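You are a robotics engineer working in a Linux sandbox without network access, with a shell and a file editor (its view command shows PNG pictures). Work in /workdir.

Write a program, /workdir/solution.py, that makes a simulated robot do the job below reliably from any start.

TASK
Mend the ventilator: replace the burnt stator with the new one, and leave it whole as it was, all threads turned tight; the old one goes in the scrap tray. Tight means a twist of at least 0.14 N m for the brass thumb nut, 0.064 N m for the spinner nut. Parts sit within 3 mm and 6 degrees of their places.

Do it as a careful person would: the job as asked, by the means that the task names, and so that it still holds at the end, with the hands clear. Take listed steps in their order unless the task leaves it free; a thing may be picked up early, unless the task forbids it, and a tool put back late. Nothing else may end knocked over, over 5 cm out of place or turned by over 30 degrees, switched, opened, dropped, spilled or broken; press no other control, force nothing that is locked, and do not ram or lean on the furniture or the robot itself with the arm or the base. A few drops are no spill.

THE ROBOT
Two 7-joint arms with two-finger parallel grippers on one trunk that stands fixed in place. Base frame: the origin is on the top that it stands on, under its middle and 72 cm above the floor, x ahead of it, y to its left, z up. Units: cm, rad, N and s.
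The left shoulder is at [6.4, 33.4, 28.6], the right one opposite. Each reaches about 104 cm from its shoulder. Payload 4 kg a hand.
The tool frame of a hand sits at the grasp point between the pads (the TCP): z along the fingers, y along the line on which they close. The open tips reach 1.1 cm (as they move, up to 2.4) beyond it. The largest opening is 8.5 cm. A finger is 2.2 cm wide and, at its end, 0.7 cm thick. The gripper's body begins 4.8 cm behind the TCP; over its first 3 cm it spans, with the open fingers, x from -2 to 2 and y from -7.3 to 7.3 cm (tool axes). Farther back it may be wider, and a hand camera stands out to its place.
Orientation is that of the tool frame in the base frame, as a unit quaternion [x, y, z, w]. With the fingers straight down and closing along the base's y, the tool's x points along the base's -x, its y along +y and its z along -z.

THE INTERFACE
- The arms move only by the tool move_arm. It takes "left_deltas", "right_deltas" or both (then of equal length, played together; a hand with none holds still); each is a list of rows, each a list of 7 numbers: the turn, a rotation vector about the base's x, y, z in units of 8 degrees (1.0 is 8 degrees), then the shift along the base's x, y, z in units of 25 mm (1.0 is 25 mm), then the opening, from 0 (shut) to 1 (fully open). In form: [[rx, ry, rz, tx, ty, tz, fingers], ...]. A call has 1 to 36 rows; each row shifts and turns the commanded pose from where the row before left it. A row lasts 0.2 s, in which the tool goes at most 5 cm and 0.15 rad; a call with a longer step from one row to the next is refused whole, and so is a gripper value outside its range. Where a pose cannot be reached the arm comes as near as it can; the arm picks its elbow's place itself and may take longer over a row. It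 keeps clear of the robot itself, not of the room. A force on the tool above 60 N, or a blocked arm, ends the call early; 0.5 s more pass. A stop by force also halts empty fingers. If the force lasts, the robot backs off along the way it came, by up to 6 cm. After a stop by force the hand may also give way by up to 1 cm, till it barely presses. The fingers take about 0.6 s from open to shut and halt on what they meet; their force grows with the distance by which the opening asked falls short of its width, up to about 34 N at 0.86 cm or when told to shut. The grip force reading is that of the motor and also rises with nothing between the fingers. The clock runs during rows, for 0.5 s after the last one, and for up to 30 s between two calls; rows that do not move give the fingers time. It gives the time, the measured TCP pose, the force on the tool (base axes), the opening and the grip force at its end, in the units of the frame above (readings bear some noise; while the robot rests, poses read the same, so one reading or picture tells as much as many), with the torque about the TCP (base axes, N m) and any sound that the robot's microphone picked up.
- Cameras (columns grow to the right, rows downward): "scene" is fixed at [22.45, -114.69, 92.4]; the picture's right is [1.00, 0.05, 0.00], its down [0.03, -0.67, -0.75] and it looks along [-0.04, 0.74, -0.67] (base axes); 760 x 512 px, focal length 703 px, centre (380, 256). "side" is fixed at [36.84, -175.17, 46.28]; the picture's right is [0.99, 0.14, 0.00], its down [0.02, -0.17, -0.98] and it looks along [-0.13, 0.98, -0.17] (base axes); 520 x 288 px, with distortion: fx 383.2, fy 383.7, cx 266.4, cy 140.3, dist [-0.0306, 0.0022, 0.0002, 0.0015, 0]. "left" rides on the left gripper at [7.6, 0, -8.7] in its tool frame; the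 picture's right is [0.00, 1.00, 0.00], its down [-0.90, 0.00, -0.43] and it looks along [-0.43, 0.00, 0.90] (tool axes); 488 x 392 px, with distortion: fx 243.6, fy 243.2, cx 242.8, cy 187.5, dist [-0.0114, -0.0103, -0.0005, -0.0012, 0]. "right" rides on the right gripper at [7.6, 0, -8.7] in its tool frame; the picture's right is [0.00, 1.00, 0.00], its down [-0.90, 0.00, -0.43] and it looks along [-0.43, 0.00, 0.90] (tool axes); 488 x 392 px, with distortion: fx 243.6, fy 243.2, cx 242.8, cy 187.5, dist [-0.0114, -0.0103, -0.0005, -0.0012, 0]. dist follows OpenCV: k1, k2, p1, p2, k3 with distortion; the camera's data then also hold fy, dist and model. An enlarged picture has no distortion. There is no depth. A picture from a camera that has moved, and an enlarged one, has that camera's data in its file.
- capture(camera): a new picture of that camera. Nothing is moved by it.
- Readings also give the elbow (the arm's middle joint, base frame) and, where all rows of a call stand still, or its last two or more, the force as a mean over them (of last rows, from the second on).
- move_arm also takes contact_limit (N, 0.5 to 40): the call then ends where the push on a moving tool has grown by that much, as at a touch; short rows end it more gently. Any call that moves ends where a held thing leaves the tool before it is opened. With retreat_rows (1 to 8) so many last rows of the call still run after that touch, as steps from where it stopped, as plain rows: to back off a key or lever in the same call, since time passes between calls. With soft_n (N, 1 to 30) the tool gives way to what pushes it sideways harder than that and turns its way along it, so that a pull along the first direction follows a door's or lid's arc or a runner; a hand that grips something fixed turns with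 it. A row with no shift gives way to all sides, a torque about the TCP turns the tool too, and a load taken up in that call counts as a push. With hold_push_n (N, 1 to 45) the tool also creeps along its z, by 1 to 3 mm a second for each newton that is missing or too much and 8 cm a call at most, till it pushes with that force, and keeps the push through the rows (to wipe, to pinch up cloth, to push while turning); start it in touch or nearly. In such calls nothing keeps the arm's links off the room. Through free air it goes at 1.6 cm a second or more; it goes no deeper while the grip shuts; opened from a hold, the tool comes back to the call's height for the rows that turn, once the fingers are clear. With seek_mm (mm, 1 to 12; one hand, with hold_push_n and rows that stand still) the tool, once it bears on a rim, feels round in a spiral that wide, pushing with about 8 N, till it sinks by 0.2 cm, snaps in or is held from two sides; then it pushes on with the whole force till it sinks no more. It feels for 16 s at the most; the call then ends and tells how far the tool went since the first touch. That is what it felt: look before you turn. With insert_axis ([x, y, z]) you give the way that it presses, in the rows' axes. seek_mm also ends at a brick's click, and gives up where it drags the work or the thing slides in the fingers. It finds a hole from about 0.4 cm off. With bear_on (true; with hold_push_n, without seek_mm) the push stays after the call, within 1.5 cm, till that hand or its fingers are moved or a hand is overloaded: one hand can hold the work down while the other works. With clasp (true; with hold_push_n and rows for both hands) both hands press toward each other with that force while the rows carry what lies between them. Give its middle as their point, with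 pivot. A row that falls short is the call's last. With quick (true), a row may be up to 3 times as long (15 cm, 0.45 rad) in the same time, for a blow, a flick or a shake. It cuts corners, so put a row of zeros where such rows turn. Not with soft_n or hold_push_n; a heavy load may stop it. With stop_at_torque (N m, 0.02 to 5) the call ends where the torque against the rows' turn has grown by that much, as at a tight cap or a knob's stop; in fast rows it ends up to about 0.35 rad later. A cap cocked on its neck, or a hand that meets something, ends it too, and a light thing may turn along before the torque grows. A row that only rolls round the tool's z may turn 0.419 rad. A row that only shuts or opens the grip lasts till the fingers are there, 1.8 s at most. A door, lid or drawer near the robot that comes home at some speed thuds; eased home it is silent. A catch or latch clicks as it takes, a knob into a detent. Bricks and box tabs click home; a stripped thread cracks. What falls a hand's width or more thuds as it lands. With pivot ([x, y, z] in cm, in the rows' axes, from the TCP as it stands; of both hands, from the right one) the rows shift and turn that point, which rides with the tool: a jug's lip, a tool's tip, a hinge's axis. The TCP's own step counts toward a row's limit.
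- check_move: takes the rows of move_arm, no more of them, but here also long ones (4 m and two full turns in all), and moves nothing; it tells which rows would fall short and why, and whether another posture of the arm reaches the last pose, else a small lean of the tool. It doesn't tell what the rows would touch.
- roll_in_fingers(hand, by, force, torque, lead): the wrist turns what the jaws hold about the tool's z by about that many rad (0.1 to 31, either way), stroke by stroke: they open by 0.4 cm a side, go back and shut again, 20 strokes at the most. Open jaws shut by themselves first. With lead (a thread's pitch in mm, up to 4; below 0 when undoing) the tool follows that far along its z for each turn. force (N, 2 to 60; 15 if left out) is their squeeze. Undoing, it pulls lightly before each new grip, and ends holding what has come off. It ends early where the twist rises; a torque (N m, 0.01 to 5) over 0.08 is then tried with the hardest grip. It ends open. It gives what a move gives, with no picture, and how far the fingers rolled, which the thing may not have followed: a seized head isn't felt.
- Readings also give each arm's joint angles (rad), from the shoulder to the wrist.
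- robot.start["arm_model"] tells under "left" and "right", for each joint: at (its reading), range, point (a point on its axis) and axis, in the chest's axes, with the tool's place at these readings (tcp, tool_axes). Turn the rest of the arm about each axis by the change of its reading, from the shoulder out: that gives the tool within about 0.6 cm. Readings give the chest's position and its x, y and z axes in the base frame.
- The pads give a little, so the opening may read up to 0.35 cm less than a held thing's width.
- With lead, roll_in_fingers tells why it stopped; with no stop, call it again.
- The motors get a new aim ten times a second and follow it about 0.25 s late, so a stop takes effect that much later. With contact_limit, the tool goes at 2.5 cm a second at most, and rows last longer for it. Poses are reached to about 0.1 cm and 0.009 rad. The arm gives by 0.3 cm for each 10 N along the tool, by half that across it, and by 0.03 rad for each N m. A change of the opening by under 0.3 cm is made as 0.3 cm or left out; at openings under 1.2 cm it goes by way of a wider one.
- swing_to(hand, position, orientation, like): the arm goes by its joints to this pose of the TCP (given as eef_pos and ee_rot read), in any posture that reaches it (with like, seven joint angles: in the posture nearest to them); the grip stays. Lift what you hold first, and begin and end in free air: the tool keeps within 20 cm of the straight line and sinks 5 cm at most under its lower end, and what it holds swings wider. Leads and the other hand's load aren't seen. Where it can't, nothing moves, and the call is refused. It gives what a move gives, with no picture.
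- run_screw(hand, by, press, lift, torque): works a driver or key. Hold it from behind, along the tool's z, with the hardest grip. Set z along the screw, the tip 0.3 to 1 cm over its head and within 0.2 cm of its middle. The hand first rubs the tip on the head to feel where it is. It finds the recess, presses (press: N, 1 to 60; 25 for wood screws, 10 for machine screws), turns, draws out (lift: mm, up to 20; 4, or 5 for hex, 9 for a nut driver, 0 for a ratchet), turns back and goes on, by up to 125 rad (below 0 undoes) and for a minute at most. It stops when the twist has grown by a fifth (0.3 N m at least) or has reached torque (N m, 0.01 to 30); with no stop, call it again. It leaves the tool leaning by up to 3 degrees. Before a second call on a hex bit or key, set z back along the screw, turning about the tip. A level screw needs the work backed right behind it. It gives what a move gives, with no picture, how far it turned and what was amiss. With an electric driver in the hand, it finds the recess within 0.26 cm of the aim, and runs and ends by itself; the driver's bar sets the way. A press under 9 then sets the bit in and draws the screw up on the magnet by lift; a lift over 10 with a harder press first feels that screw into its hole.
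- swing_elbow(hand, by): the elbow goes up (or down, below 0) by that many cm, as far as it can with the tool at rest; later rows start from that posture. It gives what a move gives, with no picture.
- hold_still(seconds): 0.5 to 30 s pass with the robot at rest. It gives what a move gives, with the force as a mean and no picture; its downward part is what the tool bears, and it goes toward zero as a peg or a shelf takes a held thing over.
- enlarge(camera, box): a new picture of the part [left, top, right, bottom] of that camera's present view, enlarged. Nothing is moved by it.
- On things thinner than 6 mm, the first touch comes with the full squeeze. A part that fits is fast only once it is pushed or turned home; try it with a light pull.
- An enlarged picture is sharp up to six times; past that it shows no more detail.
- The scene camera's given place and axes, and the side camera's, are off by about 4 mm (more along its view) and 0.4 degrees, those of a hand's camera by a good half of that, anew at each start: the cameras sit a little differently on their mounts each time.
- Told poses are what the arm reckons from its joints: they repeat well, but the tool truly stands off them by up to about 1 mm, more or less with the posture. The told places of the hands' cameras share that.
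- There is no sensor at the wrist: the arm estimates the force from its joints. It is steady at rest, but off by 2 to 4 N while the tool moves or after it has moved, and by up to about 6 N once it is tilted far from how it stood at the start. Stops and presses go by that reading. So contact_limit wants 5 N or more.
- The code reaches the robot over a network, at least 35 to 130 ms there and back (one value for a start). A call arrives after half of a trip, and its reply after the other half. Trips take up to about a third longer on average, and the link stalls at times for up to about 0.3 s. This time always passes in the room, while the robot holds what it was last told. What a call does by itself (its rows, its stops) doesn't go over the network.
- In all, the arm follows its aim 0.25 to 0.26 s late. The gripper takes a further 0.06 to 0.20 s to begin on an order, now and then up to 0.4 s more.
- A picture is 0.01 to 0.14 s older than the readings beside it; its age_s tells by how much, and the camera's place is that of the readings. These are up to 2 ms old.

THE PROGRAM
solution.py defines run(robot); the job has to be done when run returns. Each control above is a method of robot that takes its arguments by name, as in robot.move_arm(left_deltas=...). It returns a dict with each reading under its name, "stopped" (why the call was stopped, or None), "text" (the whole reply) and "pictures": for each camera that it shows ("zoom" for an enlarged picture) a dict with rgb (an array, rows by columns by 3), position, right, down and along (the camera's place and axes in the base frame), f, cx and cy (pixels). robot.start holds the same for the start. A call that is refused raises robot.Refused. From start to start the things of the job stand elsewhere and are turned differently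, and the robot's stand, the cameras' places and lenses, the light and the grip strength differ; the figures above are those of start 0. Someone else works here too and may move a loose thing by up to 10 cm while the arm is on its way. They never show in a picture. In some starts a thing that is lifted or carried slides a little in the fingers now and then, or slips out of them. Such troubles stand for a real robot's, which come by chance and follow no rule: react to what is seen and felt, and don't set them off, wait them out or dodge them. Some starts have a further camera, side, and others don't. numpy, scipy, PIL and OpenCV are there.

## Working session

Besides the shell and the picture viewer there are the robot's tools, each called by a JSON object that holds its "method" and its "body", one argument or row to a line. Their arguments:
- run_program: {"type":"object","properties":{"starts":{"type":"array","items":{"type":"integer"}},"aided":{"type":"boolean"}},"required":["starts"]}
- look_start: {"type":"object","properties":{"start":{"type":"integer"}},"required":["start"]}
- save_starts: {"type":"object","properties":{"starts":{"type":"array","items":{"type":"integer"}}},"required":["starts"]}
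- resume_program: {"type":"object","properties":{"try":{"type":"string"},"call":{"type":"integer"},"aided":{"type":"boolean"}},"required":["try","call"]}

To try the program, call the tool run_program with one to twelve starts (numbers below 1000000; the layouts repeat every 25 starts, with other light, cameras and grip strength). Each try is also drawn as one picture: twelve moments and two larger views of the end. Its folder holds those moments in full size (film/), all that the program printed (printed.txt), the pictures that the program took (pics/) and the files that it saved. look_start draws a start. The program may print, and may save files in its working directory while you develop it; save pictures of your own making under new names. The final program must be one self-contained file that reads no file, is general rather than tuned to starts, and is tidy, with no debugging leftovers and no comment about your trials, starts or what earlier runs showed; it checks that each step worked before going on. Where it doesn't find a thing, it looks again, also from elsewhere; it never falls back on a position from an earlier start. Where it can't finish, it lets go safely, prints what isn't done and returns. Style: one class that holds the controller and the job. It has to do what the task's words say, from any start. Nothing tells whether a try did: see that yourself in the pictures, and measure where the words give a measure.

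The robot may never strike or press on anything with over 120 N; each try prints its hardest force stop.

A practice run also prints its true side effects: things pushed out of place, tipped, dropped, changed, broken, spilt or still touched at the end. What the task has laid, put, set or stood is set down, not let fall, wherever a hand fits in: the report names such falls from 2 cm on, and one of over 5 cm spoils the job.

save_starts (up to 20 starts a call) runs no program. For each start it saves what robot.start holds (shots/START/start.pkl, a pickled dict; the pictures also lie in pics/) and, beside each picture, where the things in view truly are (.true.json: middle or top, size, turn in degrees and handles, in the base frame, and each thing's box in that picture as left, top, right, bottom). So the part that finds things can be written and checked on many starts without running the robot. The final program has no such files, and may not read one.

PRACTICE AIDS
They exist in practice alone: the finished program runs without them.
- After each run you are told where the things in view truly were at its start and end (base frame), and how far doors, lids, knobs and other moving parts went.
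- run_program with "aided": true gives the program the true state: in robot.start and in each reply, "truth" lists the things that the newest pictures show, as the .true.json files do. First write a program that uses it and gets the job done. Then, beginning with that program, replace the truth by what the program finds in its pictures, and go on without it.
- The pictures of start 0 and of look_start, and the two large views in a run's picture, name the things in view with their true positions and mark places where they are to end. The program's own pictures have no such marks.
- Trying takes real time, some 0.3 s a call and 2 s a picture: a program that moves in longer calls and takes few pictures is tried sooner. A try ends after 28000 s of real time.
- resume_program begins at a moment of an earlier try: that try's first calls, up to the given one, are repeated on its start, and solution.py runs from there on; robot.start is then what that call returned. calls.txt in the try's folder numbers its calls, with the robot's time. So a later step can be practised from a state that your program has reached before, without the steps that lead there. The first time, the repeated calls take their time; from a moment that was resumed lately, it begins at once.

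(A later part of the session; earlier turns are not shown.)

```bash
cd /workdir; wc -l src/*; cat src/10_head.py src/20_arm.py
```

```text
   125 src/10_head.py
   244 src/20_arm.py
   227 src/30_move.py
   118 src/40_see.py
   142 src/45_fit.py
   133 src/47_find.py
   151 src/50_survey.py
   263 src/60_handle.py
   129 src/65_fallen.py
   293 src/70_job.py
  1825 total
"""Mend the ventilator: swap its burnt stator for the new one and build it up again.

Lengths are in cm and angles in degrees, unless a name or a comment says otherwise.
A pose is a place and a rotation matrix; a part's place is the middle of its underside.
"""
from collections import Counter
from contextlib import suppress
from functools import cache
from itertools import combinations, product
from types import SimpleNamespace

import cv2
import numpy as np
from scipy import ndimage
from scipy.optimize import least_squares, minimize
from scipy.sparse.csgraph import dijkstra
from scipy.spatial.transform import Rotation


class Mender:
    """The controller and the job."""

    HANDS = ("left", "right")
    UP = np.array([0.0, 0.0, 1.0])
    FULL_GAP = 8.5
    # The mast between the arms, as spheres: x, y, z, radius.
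    MAST = np.array([(0, 0, 2.5, 5.2)]
                    + [(x, y, 9.8, 1.9) for x in (-8, -5, -2, 1, 4, 6.5) for y in (-1.7, 1.7)]
                    + [(-0.27 * (z - 10), 0, z, 2.3) for z in range(12, 80, 3)])
    BENCH_LOW, BENCH_HIGH, CELL = np.array([-30.0, -85.0]), np.array([45.0, 85.0]), 0.5

    # The ventilator. seat: height of a part's underside when it is built in; width: between the
    # fingers; hold and floor: the height at which they take it and the lowest that they may reach;
    # period: the turn after which it looks the same; leans: how the hand may lean at the motor;
    # tilts: the greatest tilt that is looked for after a fall.
    PARTS = {kind: SimpleNamespace(**dict(zip(
        ("seat", "height", "radius", "width", "hold", "floor", "period", "leans", "tilts"), row))) for kind, row in {
        "spinner": (13.8, 2.3, 1.6, 3.2, 0.9, 0.25, 30, (0,), 180),
        "impeller": (10.4, 3.4, 9.4, 3.96, 3.1, 2.43, 360, (0, -18, 18), 90),
        "collar": (8.8, 1.4, 1.05, 2.12, 0.9, 0.22, 30, (0,), 90),
        "nut": (7.4, 1.8, 1.1, 2.2, 1.3, 0.69, 30, (0, 6, -6), 180),
        "shell": (5.2, 3.6, 4.9, 2.12, 3.1, 2.42, 180, (0,), 180),
        "stator": (2.15, 4.3, 4.9, 7.4, 2.0, 1.35, 90, (-60, -47), 90)}.items()}
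    STACK = ("shell", "second nut", "first nut", "collar", "impeller", "spinner")
    # Holds on a part that lies anyhow: height on its axis, width, the bearings along which the fingers
    # may close (none: along the axis) and how far they may point off the axis.
    HOLDS = {"spinner": [(0.65, 3.2, range(0, 180, 3), 180), (1.1, 2.3, (), 180)],
             "impeller": [(2.9, 3.96, range(0, 180, 3), 20)],
             "collar": [(0.7, 2.12, range(0, 180, 3), 180), (0.7, 1.4, (), 180)],
             "nut": [(1.25, 2.2, range(0, 180, 3), 180), (0.9, 1.8, (), 180)],
             "shell": [(2.9, 2.12, range(0, 180, 3), 20), (1.1, 7.36, range(-6, 99, 3), 180)],
             "stator": [(2.2, 7.4, (0, 90), 180)]}
    # Threads: turns from first catch to tight, rise per turn, the hand's sweep, twist to tighten in N m.
    THREADS = {"spinner": SimpleNamespace(turns=3.0, pitch=0.08, sweep=120.0, twist=0.11),
               "nut": SimpleNamespace(turns=6.0, pitch=0.1, sweep=96.0, twist=0.24)}
    STUDS = {"first nut": np.array([2.93, -2.93, 0.0]), "second nut": np.array([-2.93, 2.93, 0.0])}
    BASE_TOP, STUD_TOP, SHAFT_TOP, CLEAR, TRAY_FLOOR = 2.3, 8.8, 13.8, 15.2, 0.4
    BLADE_GAP, KEY_PLAY = 42.0, 19.0
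    # Edges to be seen, as upright prisms: x, y, radius, bottom, top and, if not round, the half
    # lengths of the straight sides. One without height is a hole's mouth or a flat disc; it faces
    # up, or down where its bottom is None.
    SHAPES = {
        "spinner": [(0, 0, 1.55, -0.05, 1.33), (0, 0, 0.3, None, 0.0)],
        "impeller": [(0, 0, 2.0, 1.9, 3.4), (0, 0, 0.28, 3.4, 3.4)],
        "collar": [(0, 0, 1.05, 0.0, 1.4), (0, 0, 0.53, 1.4, 1.4), (0, 0, 0.53, None, 0.0)],
        "nut": [(0, 0, 1.03, 0.7, 1.8), (0, 0, 0.6, 0.0, 0.7), (0, 0, 0.33, 1.8, 1.8), (0, 0, 0.33, None, 0.0)],
        "shell": [(0, 0, 3.68, 0.0, 2.22), (0, 0, 1.08, 2.2, 3.6)]
                 + [(x, -x, radius, *face) for x in (-2.95, 2.95) for radius in (0.73, 0.35) for face in ((2.2, 2.2), (None, 2.0))]
                 + [(2.4 * np.cos(angle), 2.4 * np.sin(angle), 0.44, 2.2, 2.2) for angle in np.radians(range(45, 405, 60))],
        "stator": [(0, 0, 0.64, 1.3, 3.11, 3.03, 3.03)] + [(x, y, 0.37, 3.11, 3.11) for x in (-2.93, 2.93) for y in (-2.93, 2.93)],
        "tray": [(0, 0, 1.2, 2.53, 2.53, 5.76, 5.76)],
        "base": [(0, 0, 0.05, 0.0, 2.3, 6.45, 7.47), (0, 0, 1.57, 13.8, 15.1), (0, 0, 2.0, 13.8, 13.8)]
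                + [(x, y, 0.4, 2.35, 2.35) for x in (-5.32, 5.32) for y in (-6.33, 6.33)],
        "studs": [(x, -x, *rod) for x in (-2.95, 2.95) for rod in ((0.29, 5.3, 8.68), (0.2, 8.8, 8.8))]
                 + [(0, 0, 1.95, 5.55, 5.55), (0, 0, 0.7, 6.0, 6.0)],
        "stud": [(0, 0, 0.29, 7.4, 8.7), (0, 0, 0.2, 8.8, 8.8), (0, 0, 0.74, 7.4, 7.4)],
        "shaft": [(0, 0, 0.4, 10.2, 12.4), (0, 0, 0.24, 12.4, 13.67), (0, 0, 0.15, 13.8, 13.8)]}
    DOME = (0.61, 1.76)  # the spinner's cap: height of its sphere's middle, and radius
    # tint and leeway: colour, as the difference from the bench's; shade: dark or bright; ring and level: where
    # on the thing that colour shows; beyond: the radius from which it no longer does; field: the radius
    # of a close look; sure: the least agreement with its edges that counts as seeing it.
    LOOKS = {kind: SimpleNamespace(**dict(zip(
        ("tint", "leeway", "shade", "ring", "level", "beyond", "field", "sure"), row))) for kind, row in {
        "spinner": ((-0.09, -0.39), (0.09, 0.14), 1, (0.0, 1.4), 1.3, 2.3, 3.2, 0.26),
        "impeller": ((-0.85, -0.53), (0.55, 0.3), 0, (0.0, 8.0), 1.3, 11.0, 4.4, 0.38),
        "collar": ((-0.11, -0.47), (0.12, 0.19), -1, (0.5, 1.0), 1.2, 1.7, 2.7, 0.4),
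        "nut": ((0.06, 0.48), (0.19, 0.35), 0, (0.3, 1.0), 1.6, 1.7, 2.7, 0.36),
        "shell": ((-0.12, -0.48), (0.09, 0.14), 1, (0.0, 3.5), 2.0, 5.2, 6.4, 0.38),
        "burnt stator": ((-0.03, -0.42), (0.15, 0.19), -1, (2.4, 3.6), 3.2, 5.6, 6.4, 0.34),
        "new stator": ((0.62, 0.35), (0.4, 0.5), 0, (2.3, 3.1), 3.9, 4.0, 6.4, 0.34),
        "tray": ((0.7, -0.5), (0.4, 0.3), 0, (0.0, 7.0), 1.6, 10.5, 12.0, 0.25)}.items()}

    class Slipped(Exception):
        """The part has left the fingers."""

    class Blocked(Exception):
        """The arm cannot get to a pose."""

    def __init__(self, robot):
        self.robot = robot
        self.now = robot.start
        chest = np.array(self.now["chest position"], float)
        self.arm = {}
        for hand, side in zip(self.HANDS, (1, -1)):
            model = robot.start["arm_model"][hand]
            axes = np.array(model["axis"], float)
            self.arm[hand] = SimpleNamespace(
                at=np.array(model["at"]), range=np.array(model["range"]),
                points=np.array(model["point"]) + chest,
                axes=axes / np.linalg.norm(axes, axis=1, keepdims=True),
                tcp=np.array(model["tcp"]) + chest,
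                tool=Rotation.from_matrix(np.array(model["tool_axes"]).T).as_matrix(),
                side=side, home=(np.array([38.0, 55.0 * side, 32.0]), self.tool(34 * side)),
                aim=self.pose(hand), gap=self.now[hand + "_finger_gap"], mount=np.zeros(6), held=None, barred=[], trail=[],
                tint=np.array([0.14, 0.56]))
        for hand, arm in self.arm.items():
            arm.resting = self.spheres(hand, self.postures(hand, arm.home[0][None], arm.home[1][None])[0])
        self.cells = self.grid(self.BENCH_LOW, self.BENCH_HIGH, self.CELL)
        self.bare = np.zeros(self.cells.shape[:2], bool)
        self.columns, self.bounds, self.front = np.zeros((0, 4)), np.array([-68.0, 68.0]), self.BENCH_HIGH[0]
        self.things, self.seats, self.blades_at_first = {}, {}, 0.0
        # Parts on their seats, nuts that may hold on their threads, nuts tightened, parts not known to stand well.
        self.built, self.fast, self.tight, self.lost, self.scrapped = set(), set(), set(), [], False
        self.worker, self.helper = self.HANDS

    # ------------------------------------------------------------------ geometry

    @staticmethod
    def spin(angle):
        """Rotation about the vertical; an array of angles gives an array of them."""
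        return Rotation.from_rotvec(np.multiply.outer(angle, [0.0, 0.0, 1.0]), degrees=True).as_matrix()

    @staticmethod
    def heading(angle):
        return np.array([np.cos(np.radians(angle)), np.sin(np.radians(angle)), 0.0])

    @staticmethod
    def bearing(vector):
        return float(np.degrees(np.arctan2(vector[1], vector[0])))

    @staticmethod
    def wrap(angle, period=360.0):
        return (angle + period / 2) % period - period / 2

    @classmethod
    def yaw(cls, pose):
        return cls.bearing(pose[1][:, 1]) - 90.0

    @staticmethod
    def compose(outer, inner):
        return outer[0] + outer[1] @ inner[0], outer[1] @ inner[1]

    @staticmethod
    def invert(pose):
        return -pose[1].T @ pose[0], pose[1].T

    @classmethod
    def tool(cls, yaw, lean=0.0):
        """Fingers down, camera toward yaw; the hand leans toward (+) or away from (-) the camera."""
        tip = Rotation.from_euler("y", lean, degrees=True).as_matrix()
        return cls.spin(yaw) @ tip @ np.diag([1.0, -1.0, -1.0])

    @staticmethod
    def tip(gap):
        """How far the finger tips reach beyond the TCP at this opening."""
        return float(np.sqrt(5.715 ** 2 - (gap / 2 - 0.49) ** 2) - 3.25)

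    @staticmethod
    def kind(name):
        return name.split()[-1]

    def part(self, name):
        return self.PARTS[self.kind(name)]

    def middle(self, name, pose):
        return pose[0] + pose[1][:, 2] * self.part(name).height / 2

    def depth(self, name, tilt):
        """How far a tilted part reaches below its middle, at the most."""
        part = self.part(name)
        return abs(np.cos(np.radians(tilt))) * part.height / 2 + abs(np.sin(np.radians(tilt))) * part.radius

    @staticmethod
    def tilt(pose):
        return float(np.degrees(np.arccos(np.clip(pose[1][2, 2], -1, 1))))

    def bulk(self, name, pose):
        """A part at a pose as spheres: their centres and their radii."""
        part = self.part(name)
        ring = [self.heading(angle) * (part.radius - part.height / 2) for angle in range(0, 360, 24)]
        return self.middle(name, pose) + (ring + [np.zeros(3)]) @ pose[1].T, np.full(len(ring) + 1, part.height / 2)

    # ------------------------------------------------------------------ arm model

    def pose(self, hand):
        return (np.array(self.now[hand + "_eef_pos"], float),
                Rotation.from_quat(self.now[hand + "_ee_rot"]).as_matrix())

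    def joints(self, hand):
        return np.array(self.now[hand + "_joint angles"], float)

    def hand_yaw(self, hand):
        return self.yaw(self.arm[hand].aim) + 180.0

    def other(self, hand):
        return self.HANDS[1 - self.HANDS.index(hand)]

    def chain(self, hand, q):
        """Tool poses, joint points and joint axes for a batch of postures."""
        arm = self.arm[hand]
        turn, shift = np.tile(np.eye(3), (len(q), 1, 1)), np.zeros((len(q), 3))
        points, axes = [], []
        for point, axis, angle in zip(arm.points, arm.axes, (q - arm.at).T):
            points.append(turn @ point + shift)
            axes.append(turn @ axis)
            step = Rotation.from_rotvec(axes[-1] * angle[:, None]).as_matrix()
            turn = step @ turn
            shift = np.einsum("nij,nj->ni", step, shift - points[-1]) + points[-1]
        return turn @ arm.tcp + shift, turn @ arm.tool, np.stack(points, 1), np.stack(axes, 1)

    def solve(self, hand, places, turns, seeds, rounds=25):
        """Postures for a batch of tool poses, and which of the poses they reach."""
        low, high = self.arm[hand].range.T + np.array([[0.05], [-0.05]])
        q = np.array(seeds, float)
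        for _ in range(rounds):
            place, turn, points, axes = self.chain(hand, q)
            twist = Rotation.from_matrix(turns @ turn.transpose(0, 2, 1)).as_rotvec()
            error = np.hstack([places - place, 30 * twist])
            reached = np.linalg.norm(error, axis=1) < 0.1
            if reached.all():
                break
            jacobian = np.concatenate([np.cross(axes, place[:, None] - points), 30 * axes], 2)
            for _ in range(2):
                square = jacobian.transpose(0, 2, 1) @ jacobian + 4 * np.eye(6)
                step = (jacobian @ np.linalg.solve(square, error[..., None]))[..., 0]
                jacobian[((q <= low) & (step < 0)) | ((q >= high) & (step > 0))] = 0.0
            step *= 0.4 / np.maximum(0.4, np.abs(step).max(1, keepdims=True))
            q = np.clip(q + step, low, high)
        return q, reached

    def spare(self, hand, q):
        """How far the joints are from their ends, in rad; the elbow's swivel can make up for the last one."""
        low, high = self.arm[hand].range.T
        return np.minimum(np.minimum(q - low, high - q)[:, :6].min(1), 1.2 - np.abs(np.sin(q[:, 1]) * q[:, 2]))

    def wrists(self, hand, places, turns):
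        """The wrist's middle, seen from the shoulder, for a batch of tool poses."""
        arm = self.arm[hand]
        return places - np.linalg.norm(arm.tcp - arm.points[5]) * turns[:, :, 2] - arm.points[1]

    def postures(self, hand, places, turns):
        """Elbow-up postures for a batch of tool poses, found from a straight, unturned arm."""
        wrists = self.wrists(hand, places, turns)
        seeds = np.tile([0.0, 0.45, 0.0, 1.7, 0.0, 1.0, 0.0], (len(places), 1))
        seeds[:, 0] = np.arctan2(wrists[:, 1], wrists[:, 0]) * np.sign(self.arm[hand].axes[0, 2])
        _, turn, _, axes = self.chain(hand, seeds)
        swivel = Rotation.from_matrix(turns @ turn.transpose(0, 2, 1)).as_quat(canonical=True)
        seeds[:, 6] = np.clip(2 * np.arctan2((swivel[:, :3] * axes[:, 6]).sum(1), swivel[:, 3]), -3, 3)
        q, reached = self.solve(hand, places, turns, seeds)
        wound = np.flatnonzero(np.abs(q[:, 6]) > 2.99)
        if len(wound):
            seeds = q[wound] * [1, 1, 1, 1, 1, 1, -1]
            other, found = self.solve(hand, places[wound], turns[wound], seeds)
            better = found & (~reached[wound] | (np.abs(other[:, 2]) < np.abs(q[wound, 2])))
            q[wound[better]], reached[wound[better]] = other[better], True
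        return q, reached

    def body(self, hand, q, gap):
        """Spheres round the hand and round the links, for a batch of postures."""
        half, tip = gap / 2, self.tip(gap)
        side = [(0, half + 0.4, tip - 1.1, 1.1), (0, half + 0.7, tip - 2.9, 1.3),
                (0, half + 1.5, tip - 4.9, 1.9), (0, 3.7 + 0.42 * half, tip - 7.4, 1.7),
                (0, 5.0 + 0.22 * half, -9.0, 1.7), (6.0, 2.6, -15.6, 2.6)]
        balls = np.array(side + [(x, -y, z, r) for x, y, z, r in side]
                         + [(0, 0, -7.4, 2.8), (0, 0, -11, 4.0), (8.3, 0, -10.1, 2.1), (-4.3, 0, -11, 1.9),
                            (0, 0, -15, 4.2), (0, 0, -19, 4.4), (0, 0, -23, 4.4), (0, 0, -27, 4.8)])
        place, turn, points, _ = self.chain(hand, q)
        centres = place[:, None] + balls[:, :3] @ turn.transpose(0, 2, 1)
        along = np.linspace(0, 1, 7)[None, :, None]
        links = np.concatenate([points[:, a, None] * (1 - along) + points[:, b, None] * along
                                for a, b in ((1, 3), (3, 5))], 1)
        return (centres, balls[:, 3]), (links, np.repeat([6.0, 5.0], 7))

    def spheres(self, hand, q=None, gap=FULL_GAP):
        """The arm in these postures, or as it stands now, as spheres: x, y, z, radius."""
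        if q is None:
            q, gap = self.joints(hand)[None], self.now[hand + "_finger_gap"]
        return np.vstack([np.c_[centres.reshape(-1, 3), np.tile(radii, len(q))]
                          for centres, radii in self.body(hand, q, gap)])

    def load(self, hand, q):
        """Spheres round the held part, for a batch of postures."""
        held = self.arm[hand].held
        centres, radii = self.bulk(held.name, held.pose)
        place, turn = self.chain(hand, q)[:2]
        return place[:, None] + centres @ turn.transpose(0, 2, 1), radii

    @staticmethod
    def apart(centres, radii, balls):
        distance = np.linalg.norm(centres[:, :, None] - balls[:, :3], axis=3)
        return (distance - radii[:, None] - balls[:, 3]).min((1, 2))

    @staticmethod
    def above(centres, radii, columns):
        """Least distance from spheres to upright columns (x, y, radius, top)."""
        out = np.linalg.norm(centres[:, :, None, :2] - columns[:, :2], axis=3) - columns[:, 2]
        over = centres[:, :, None, 2] - columns[:, 3]
        distance = np.hypot(np.maximum(out, 0), np.maximum(over, 0)) + np.minimum(np.maximum(out, over), 0)
        return (distance - radii[:, None]).min((1, 2))

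    def outline(self, name):
        """A known thing as upright columns: x, y, radius, top."""
        kind, (place, turn) = self.kind(name), self.things[name]
        if turn[2, 2] < 0.999:
            centres, radii = self.bulk(name, (place, turn))
            return np.c_[centres[:, :2], radii, centres[:, 2] + radii]
        if kind == "base":
            shape = [(x, y, 2.2, self.BASE_TOP) for x in (-4.6, -1.5, 1.5, 4.6) for y in (-5.6, -2.8, 0, 2.8, 5.6)]
        elif kind == "rotor":
            shape = [(0, 0, 3.7, 6.0), (0, 0, 0.5, self.SHAFT_TOP)]
            shape += [(*stud[:2], 0.5, self.STUD_TOP) for stud in self.STUDS.values()]
        elif kind == "tray":
            shape = [(*(self.spin(side) @ [6.6, along, 0])[:2], 0.7, 2.5)
                     for side in (0, 90, 180, 270) for along in np.arange(-6.4, 6.5, 1.6)] + [(0, 0, 6.5, -2.0)]
        elif kind == "stator":
            shape = [(0, 0, 3.7, 4.3)] + [(x, y, 1.3, 3.2) for x in (-2.5, 2.5) for y in (-2.5, 2.5)]
        else:
            part = self.part(name)
            shape = [(0, 0, part.radius, min(part.height, 2.3)), (0, 0, part.width / 2, part.height)]
        shape = np.array(shape, float)
        return np.c_[place[:2] + shape[:, :2] @ turn[:2, :2].T, shape[:, 2], place[2] + shape[:, 3]]

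    def obstacles(self, skip=()):
        """Columns for the arms' feet, for known things and for whatever else stands on the bench."""
        feet = [(*arm.points[0, :2], 4.8, 30.0) for arm in self.arm.values()]
        return np.vstack([feet, self.columns] + [self.outline(name) for name in self.things if name not in skip])

    def clearance(self, hand, q, gap, skip=(), rival=None):
        """Free room round the arm and its load for a batch of postures."""
        robot = np.vstack([self.MAST + [0, 0, 0, 0.7], self.spheres(self.other(hand)) if rival is None else rival])
        columns, room = self.obstacles(skip), []
        for batch in np.array_split(q, 1 + len(q) // 30):
            (centres, radii), (links, thick) = self.body(hand, batch, gap)
            own = np.linalg.norm(centres[:, :, None] - links[:, None, :3], axis=3) - radii[:, None] - thick[0]
            gaps = [self.above(centres, radii, columns), self.apart(centres, radii, robot),
                    self.apart(links, thick, robot), own.min((1, 2)) - 0.5,
                    (centres[:, :, 2] - radii).min(1) + 1.5, links[:, :, 0].min(1) + 12.0,
                    (np.ptp(self.bounds) / 2 - np.abs(centres[:, :, 1] - self.bounds.mean()) - radii).min(1)]
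            if self.arm[hand].held:
                gaps += [self.above(*self.load(hand, batch), columns), self.apart(*self.load(hand, batch), robot)]
            room.append(np.min(gaps, axis=0))
        return np.concatenate(room)

    def ease(self, hand, places, turns, gap, skip=(), rival=None, margin=0.3):
        """How well the arm can take each of these poses: 0 at best, minus infinity where it cannot."""
        ease = np.full(len(places), -np.inf)
        span = np.linalg.norm(self.wrists(hand, places, turns), axis=1)
        usable = (span > 26.0) & (span < 71.5)
        for place, turn in self.arm[hand].barred:
            usable &= (np.linalg.norm(places - place, axis=1) > 3.0) | (np.abs(turns - turn).max((1, 2)) > 0.2)
        index = np.flatnonzero(usable)
        if len(index):
            q, reached = self.postures(hand, places[index], turns[index])
            spare = self.spare(hand, q)
            room = self.clearance(hand, q, gap, skip, self.arm[self.other(hand)].resting if rival is None else rival)
            cost = (3.0 - np.minimum(room, 3.0)) + 3 * np.maximum(0.6 - spare, 0) + 0.15 * np.abs(q[:, 6])
            ease[index] = np.where(reached & (room > margin) & (spare > 0.12), -cost, -np.inf)
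        return ease
```

```bash
cd /workdir; cat src/30_move.py; diff -r src dev/src_bak4 && echo same
```

```text
    # ------------------------------------------------------------------ motion

    @staticmethod
    def between(start, end, stride=4.0, sweep=8.4):
        """Evenly spaced poses on the straight way from one pose to another, without the first."""
        shift = end[0] - start[0]
        twist = Rotation.from_matrix(end[1] @ start[1].T).as_rotvec()
        count = int(max(1, np.ceil(np.linalg.norm(shift) / stride),
                        np.ceil(np.degrees(np.linalg.norm(twist)) / sweep)))
        return [(start[0] + shift * part, Rotation.from_rotvec(twist * part).as_matrix() @ start[1])
                for part in np.arange(1, count + 1) / count]

    def rows(self, hand, steps):
        """(place, turn, gap) steps as the argument that move_arm takes."""
        rows, (place, turn) = [], self.arm[hand].aim
        for new_place, new_turn, gap in steps:
            twist = Rotation.from_matrix(new_turn @ turn.T).as_rotvec(degrees=True)
            rows.append(np.r_[twist / 8, (new_place - place) / 2.5, np.clip(gap / self.FULL_GAP, 0, 1)].round(7).tolist())
            place, turn = new_place, new_turn
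        return {hand + "_deltas": rows}

    def play(self, hand, steps, **options):
        """Run (place, turn, gap) steps. Returns whether all of them were done."""
        arm = self.arm[hand]
        for first in range(0, len(steps), 36):
            start, chunk = arm.aim, steps[first:first + 36]
            self.now = self.robot.move_arm(**self.rows(hand, chunk), **options)
            arm.aim, arm.gap = chunk[-1][:2], chunk[-1][2]
            cut_short = bool(self.now["stopped"]) or "out of reach" in self.now["text"]
            if cut_short:
                arm.aim = self.stopped_at(hand, start[0], arm.aim[0])
            self.check_hold(hand)
            if cut_short:
                return False
        return True

    def stopped_at(self, hand, start, end):
        """The commanded pose after a call that ended early: on its line, as far as the tool got."""
        place, turn = self.pose(hand)
        way = (end - start) / max(np.linalg.norm(end - start), 1e-9)
        on_line = start + way * ((place - start) @ way)
        aimed = self.arm[hand].aim[1]
        if np.linalg.norm(on_line - place) > 0.3 or Rotation.from_matrix(aimed @ turn.T).magnitude() > 0.03:
            return place, turn
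        return on_line, aimed

    def check_hold(self, hand):
        """When the fingers have closed on the place where the part was, open them, rise and raise Slipped."""
        held = self.arm[hand].held
        if held and self.now[hand + "_finger_gap"] < held.width - 0.7:
            self.release(hand)
            self.lose(held.name)
            self.things[held.name][0][2] = 0.0
            self.grip(hand, self.opening(held.width))
            self.shift(hand, 6.0 * self.UP, stride=1.5)
            raise self.Slipped(held.name)

    def lose(self, name):
        """Note that a part has to be looked for and may have to be righted."""
        self.built.discard(name)
        self.lost = [other for other in self.lost if other != name] + [name]

    def release(self, hand):
        """Book the held part as standing where the hand has it now."""
        arm = self.arm[hand]
        place, turn = self.compose(self.pose(hand), arm.held.pose)
        self.things[arm.held.name] = place, self.spin(self.yaw((place, turn)))
        arm.held = None

    def glide(self, hand, *poses, gap=None, stride=4.0, **options):
        """Straight moves through these poses."""
        arm = self.arm[hand]
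        gap = arm.gap if gap is None else gap
        steps, start = [], arm.aim
        for end in poses:
            steps += [(*pose, gap) for pose in self.between(start, end, stride)]
            start = end
        return self.play(hand, steps, **options)

    def shift(self, hand, by, **options):
        place, turn = self.arm[hand].aim
        return self.glide(hand, (place + by, turn), **options)

    def settle(self, hand, pose):
        """Creep onto a pose until the readings agree with it."""
        for _ in range(3):
            error = pose[0] - self.pose(hand)[0]
            if np.linalg.norm(error[:2]) < 0.045 or np.linalg.norm(error) > 0.4:
                break
            self.shift(hand, 0.8 * error)

    def grip(self, hand, gap):
        """Drive the fingers to an opening and return the opening that they reach."""
        self.play(hand, [(*self.arm[hand].aim, gap)])
        return self.now[hand + "_finger_gap"]

    def sweep(self, hand, start, end):
        """The postures on the way from one to another when all joints turn evenly."""
        fine = np.linspace(start, end, 12)
        length = np.linalg.norm(np.diff(self.chain(hand, fine)[0], axis=0), axis=1).sum()
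        return np.linspace(start, end, 2 + int(max(length / 2.0, np.abs(end - start).max() / 0.12)))

    def waypoints(self, hand, goal):
        """The present and the goal's posture, then some passed lately, some near both and some out in the open."""
        arm = self.arm[hand]
        ends = [self.solve(hand, arm.aim[0][None], arm.aim[1][None], self.joints(hand)[None])[0],
                self.postures(hand, goal[0][None], goal[1][None])[0]]
        nodes = ends + arm.trail[-5:]
        shifts = np.array([(0, 0, 5), (0, 0, 10), (0, 0, 17), (6, 0, 8), (12, 0, 16),
                           (3, 7, 10), (3, -7, 10), (14, 10, 18), (14, -10, 18)])
        hubs = np.array(list(product((28, 42), np.arange(-15, 60, 18) * arm.side, (32,))))
        for (place, turn), q in zip((arm.aim, goal), ends):
            near = self.solve(hand, place + shifts, np.tile(turn, (len(shifts), 1, 1)), np.tile(q, (len(shifts), 1)))
            far = self.postures(hand, hubs, np.tile(turn, (len(hubs), 1, 1)))
            nodes += [found[reached & (self.spare(hand, found) > 0.15)] for found, reached in (near, far)]
        return np.vstack(nodes)

    def route(self, hand, goal, gap, failed, margin):
        """The legs, as postures, of the shortest clear way to a pose; none where there is no way."""
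        nodes = self.waypoints(hand, goal)
        room = self.clearance(hand, nodes, gap)
        usable = (room > 0.5) | (np.arange(len(nodes)) < 2)
        nodes, room = nodes[usable], room[usable]
        places = self.chain(hand, nodes)[0]
        cost = 6.0 + np.linalg.norm(places[:, None] - places, axis=2) + 8 * np.abs(nodes[:, None] - nodes).max(2)
        if self.arm[hand].held:
            cost += 3.0 * np.maximum(places[:, 0] - self.front + 6.0, 0) + np.maximum(places[:, 2] - 20.0, 0)
        for leg in failed:
            cost[np.ix_(*(np.abs(nodes - end).max(1) < 0.35 for end in leg[[0, -1]]))] = 0.0
        legs = {}
        while room[1] > -0.4:
            before = dijkstra(cost, indices=0, return_predecessors=True)[1]
            if before[1] < 0:
                break
            stops = [1]
            while stops[0]:
                stops.insert(0, before[stops[0]])
            pairs = list(zip(stops, stops[1:]))
            for a, b in (pair for pair in pairs if pair not in legs):
                leg = self.sweep(hand, nodes[a], nodes[b])
                ramp = 0.1 * np.arange(len(leg)) - 0.3
                needed = np.minimum(margin, np.minimum(room[a] + ramp, room[b] + ramp[::-1]))
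                if (self.clearance(hand, leg, gap) < needed).any():
                    cost[a, b] = 0.0
                    break
                legs[a, b] = leg
            else:
                return [legs[pair] for pair in pairs]
        return []

    def follow(self, hand, leg, gap, goal=None):
        """Lead the tool along the poses of these postures, in stretches that keep the elbow up."""
        poses = list(zip(*self.chain(hand, leg[1:])[:2]))
        poses = (poses[:-1] + [goal or poses[-1]])[::-1][::1 if self.arm[hand].held else 2][::-1]
        count = min(len(poses), 1 + int(max(np.ptp(leg[:, 0]) / 0.9, len(poses) / 36)))
        for stretch in np.array_split(np.arange(len(poses)), count):
            stretch = [poses[index] for index in stretch]
            if not (self.reaches(hand, stretch) and self.glide(hand, *stretch, gap=gap, stride=4.9)):
                return False
            self.raise_elbow(hand)
        self.arm[hand].trail.append(leg[[0, -1]])
        return True

    def reaches(self, hand, poses):
        """Ask the robot whether straight moves through these poses are within its reach."""
        steps = [(*pose, self.arm[hand].gap) for pose in poses]
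        return "fall short" not in self.robot.check_move(**self.rows(hand, steps))["text"]

    def travel(self, hand, goal, gap=None):
        """Go through free air to a pose, in the posture that suits it."""
        arm, failed = self.arm[hand], []
        gap = arm.gap if gap is None else gap
        self.raise_elbow(hand)
        for attempt in range(7):
            narrow = min(gap, arm.gap)
            width = self.now[hand + "_finger_gap"] if arm.held else narrow
            legs = self.route(hand, goal, width, failed, 1.3) or self.route(hand, goal, width, failed, 0.5)
            for leg in legs:
                if not self.follow(hand, leg, narrow, goal if leg is legs[-1] else None):
                    failed.append(leg)
                    break
            else:
                if legs:
                    if gap != narrow:
                        self.grip(hand, gap)
                    return
            if (attempt == 3 or not legs) and not self.unwind(hand):
                break
        arm.barred.append(goal)
        raise self.Blocked("the %s arm has no clear way" % hand)

    def unwind(self, hand):
        """Get out of an awkward posture by a swing in the open. Returns whether the posture changed."""
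        arm = self.arm[hand]
        if np.abs(self.postures(hand, arm.aim[0][None], arm.aim[1][None])[0] - self.joints(hand)).max() < 0.6:
            return False
        place, turn = arm.aim
        ways = [(np.r_[place[:2], max(place[2], 32.0)], turn), (np.array([max(place[0], 40.0), place[1], 34.0]), turn)]
        return self.reaches(hand, ways) and self.glide(hand, *ways) and self.swing(hand)

    def swing(self, hand):
        """Change to the usual posture for the present pose, which lies in the open. Returns whether it was done."""
        arm = self.arm[hand]
        like = self.postures(hand, arm.aim[0][None], arm.aim[1][None])[0][0]
        try:
            self.now = self.robot.swing_to(hand=hand, position=arm.aim[0].tolist(), like=like.tolist(),
                                           orientation=Rotation.from_matrix(arm.aim[1]).as_quat().tolist())
        except self.robot.Refused:
            return False
        arm.aim = self.pose(hand)
        self.check_hold(hand)
        return True

    def raise_elbow(self, hand):
        """Bring the elbow back up when it has wandered sideways."""
        if abs(np.sin(self.joints(hand)[1:3]).prod()) > 0.14:
            self.now = self.robot.swing_elbow(hand=hand, by=25.0)
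            self.check_hold(hand)

    def rest(self, hand):
        """Take an empty hand out to its side, clear of the bench and of the other arm."""
        arm = self.arm[hand]
        if np.linalg.norm(arm.aim[0] - arm.home[0]) > 1.0:
            self.travel(hand, arm.home, self.FULL_GAP)
            if np.abs(self.spheres(hand) - arm.resting).max() > 1.5:
                self.swing(hand)

same
```

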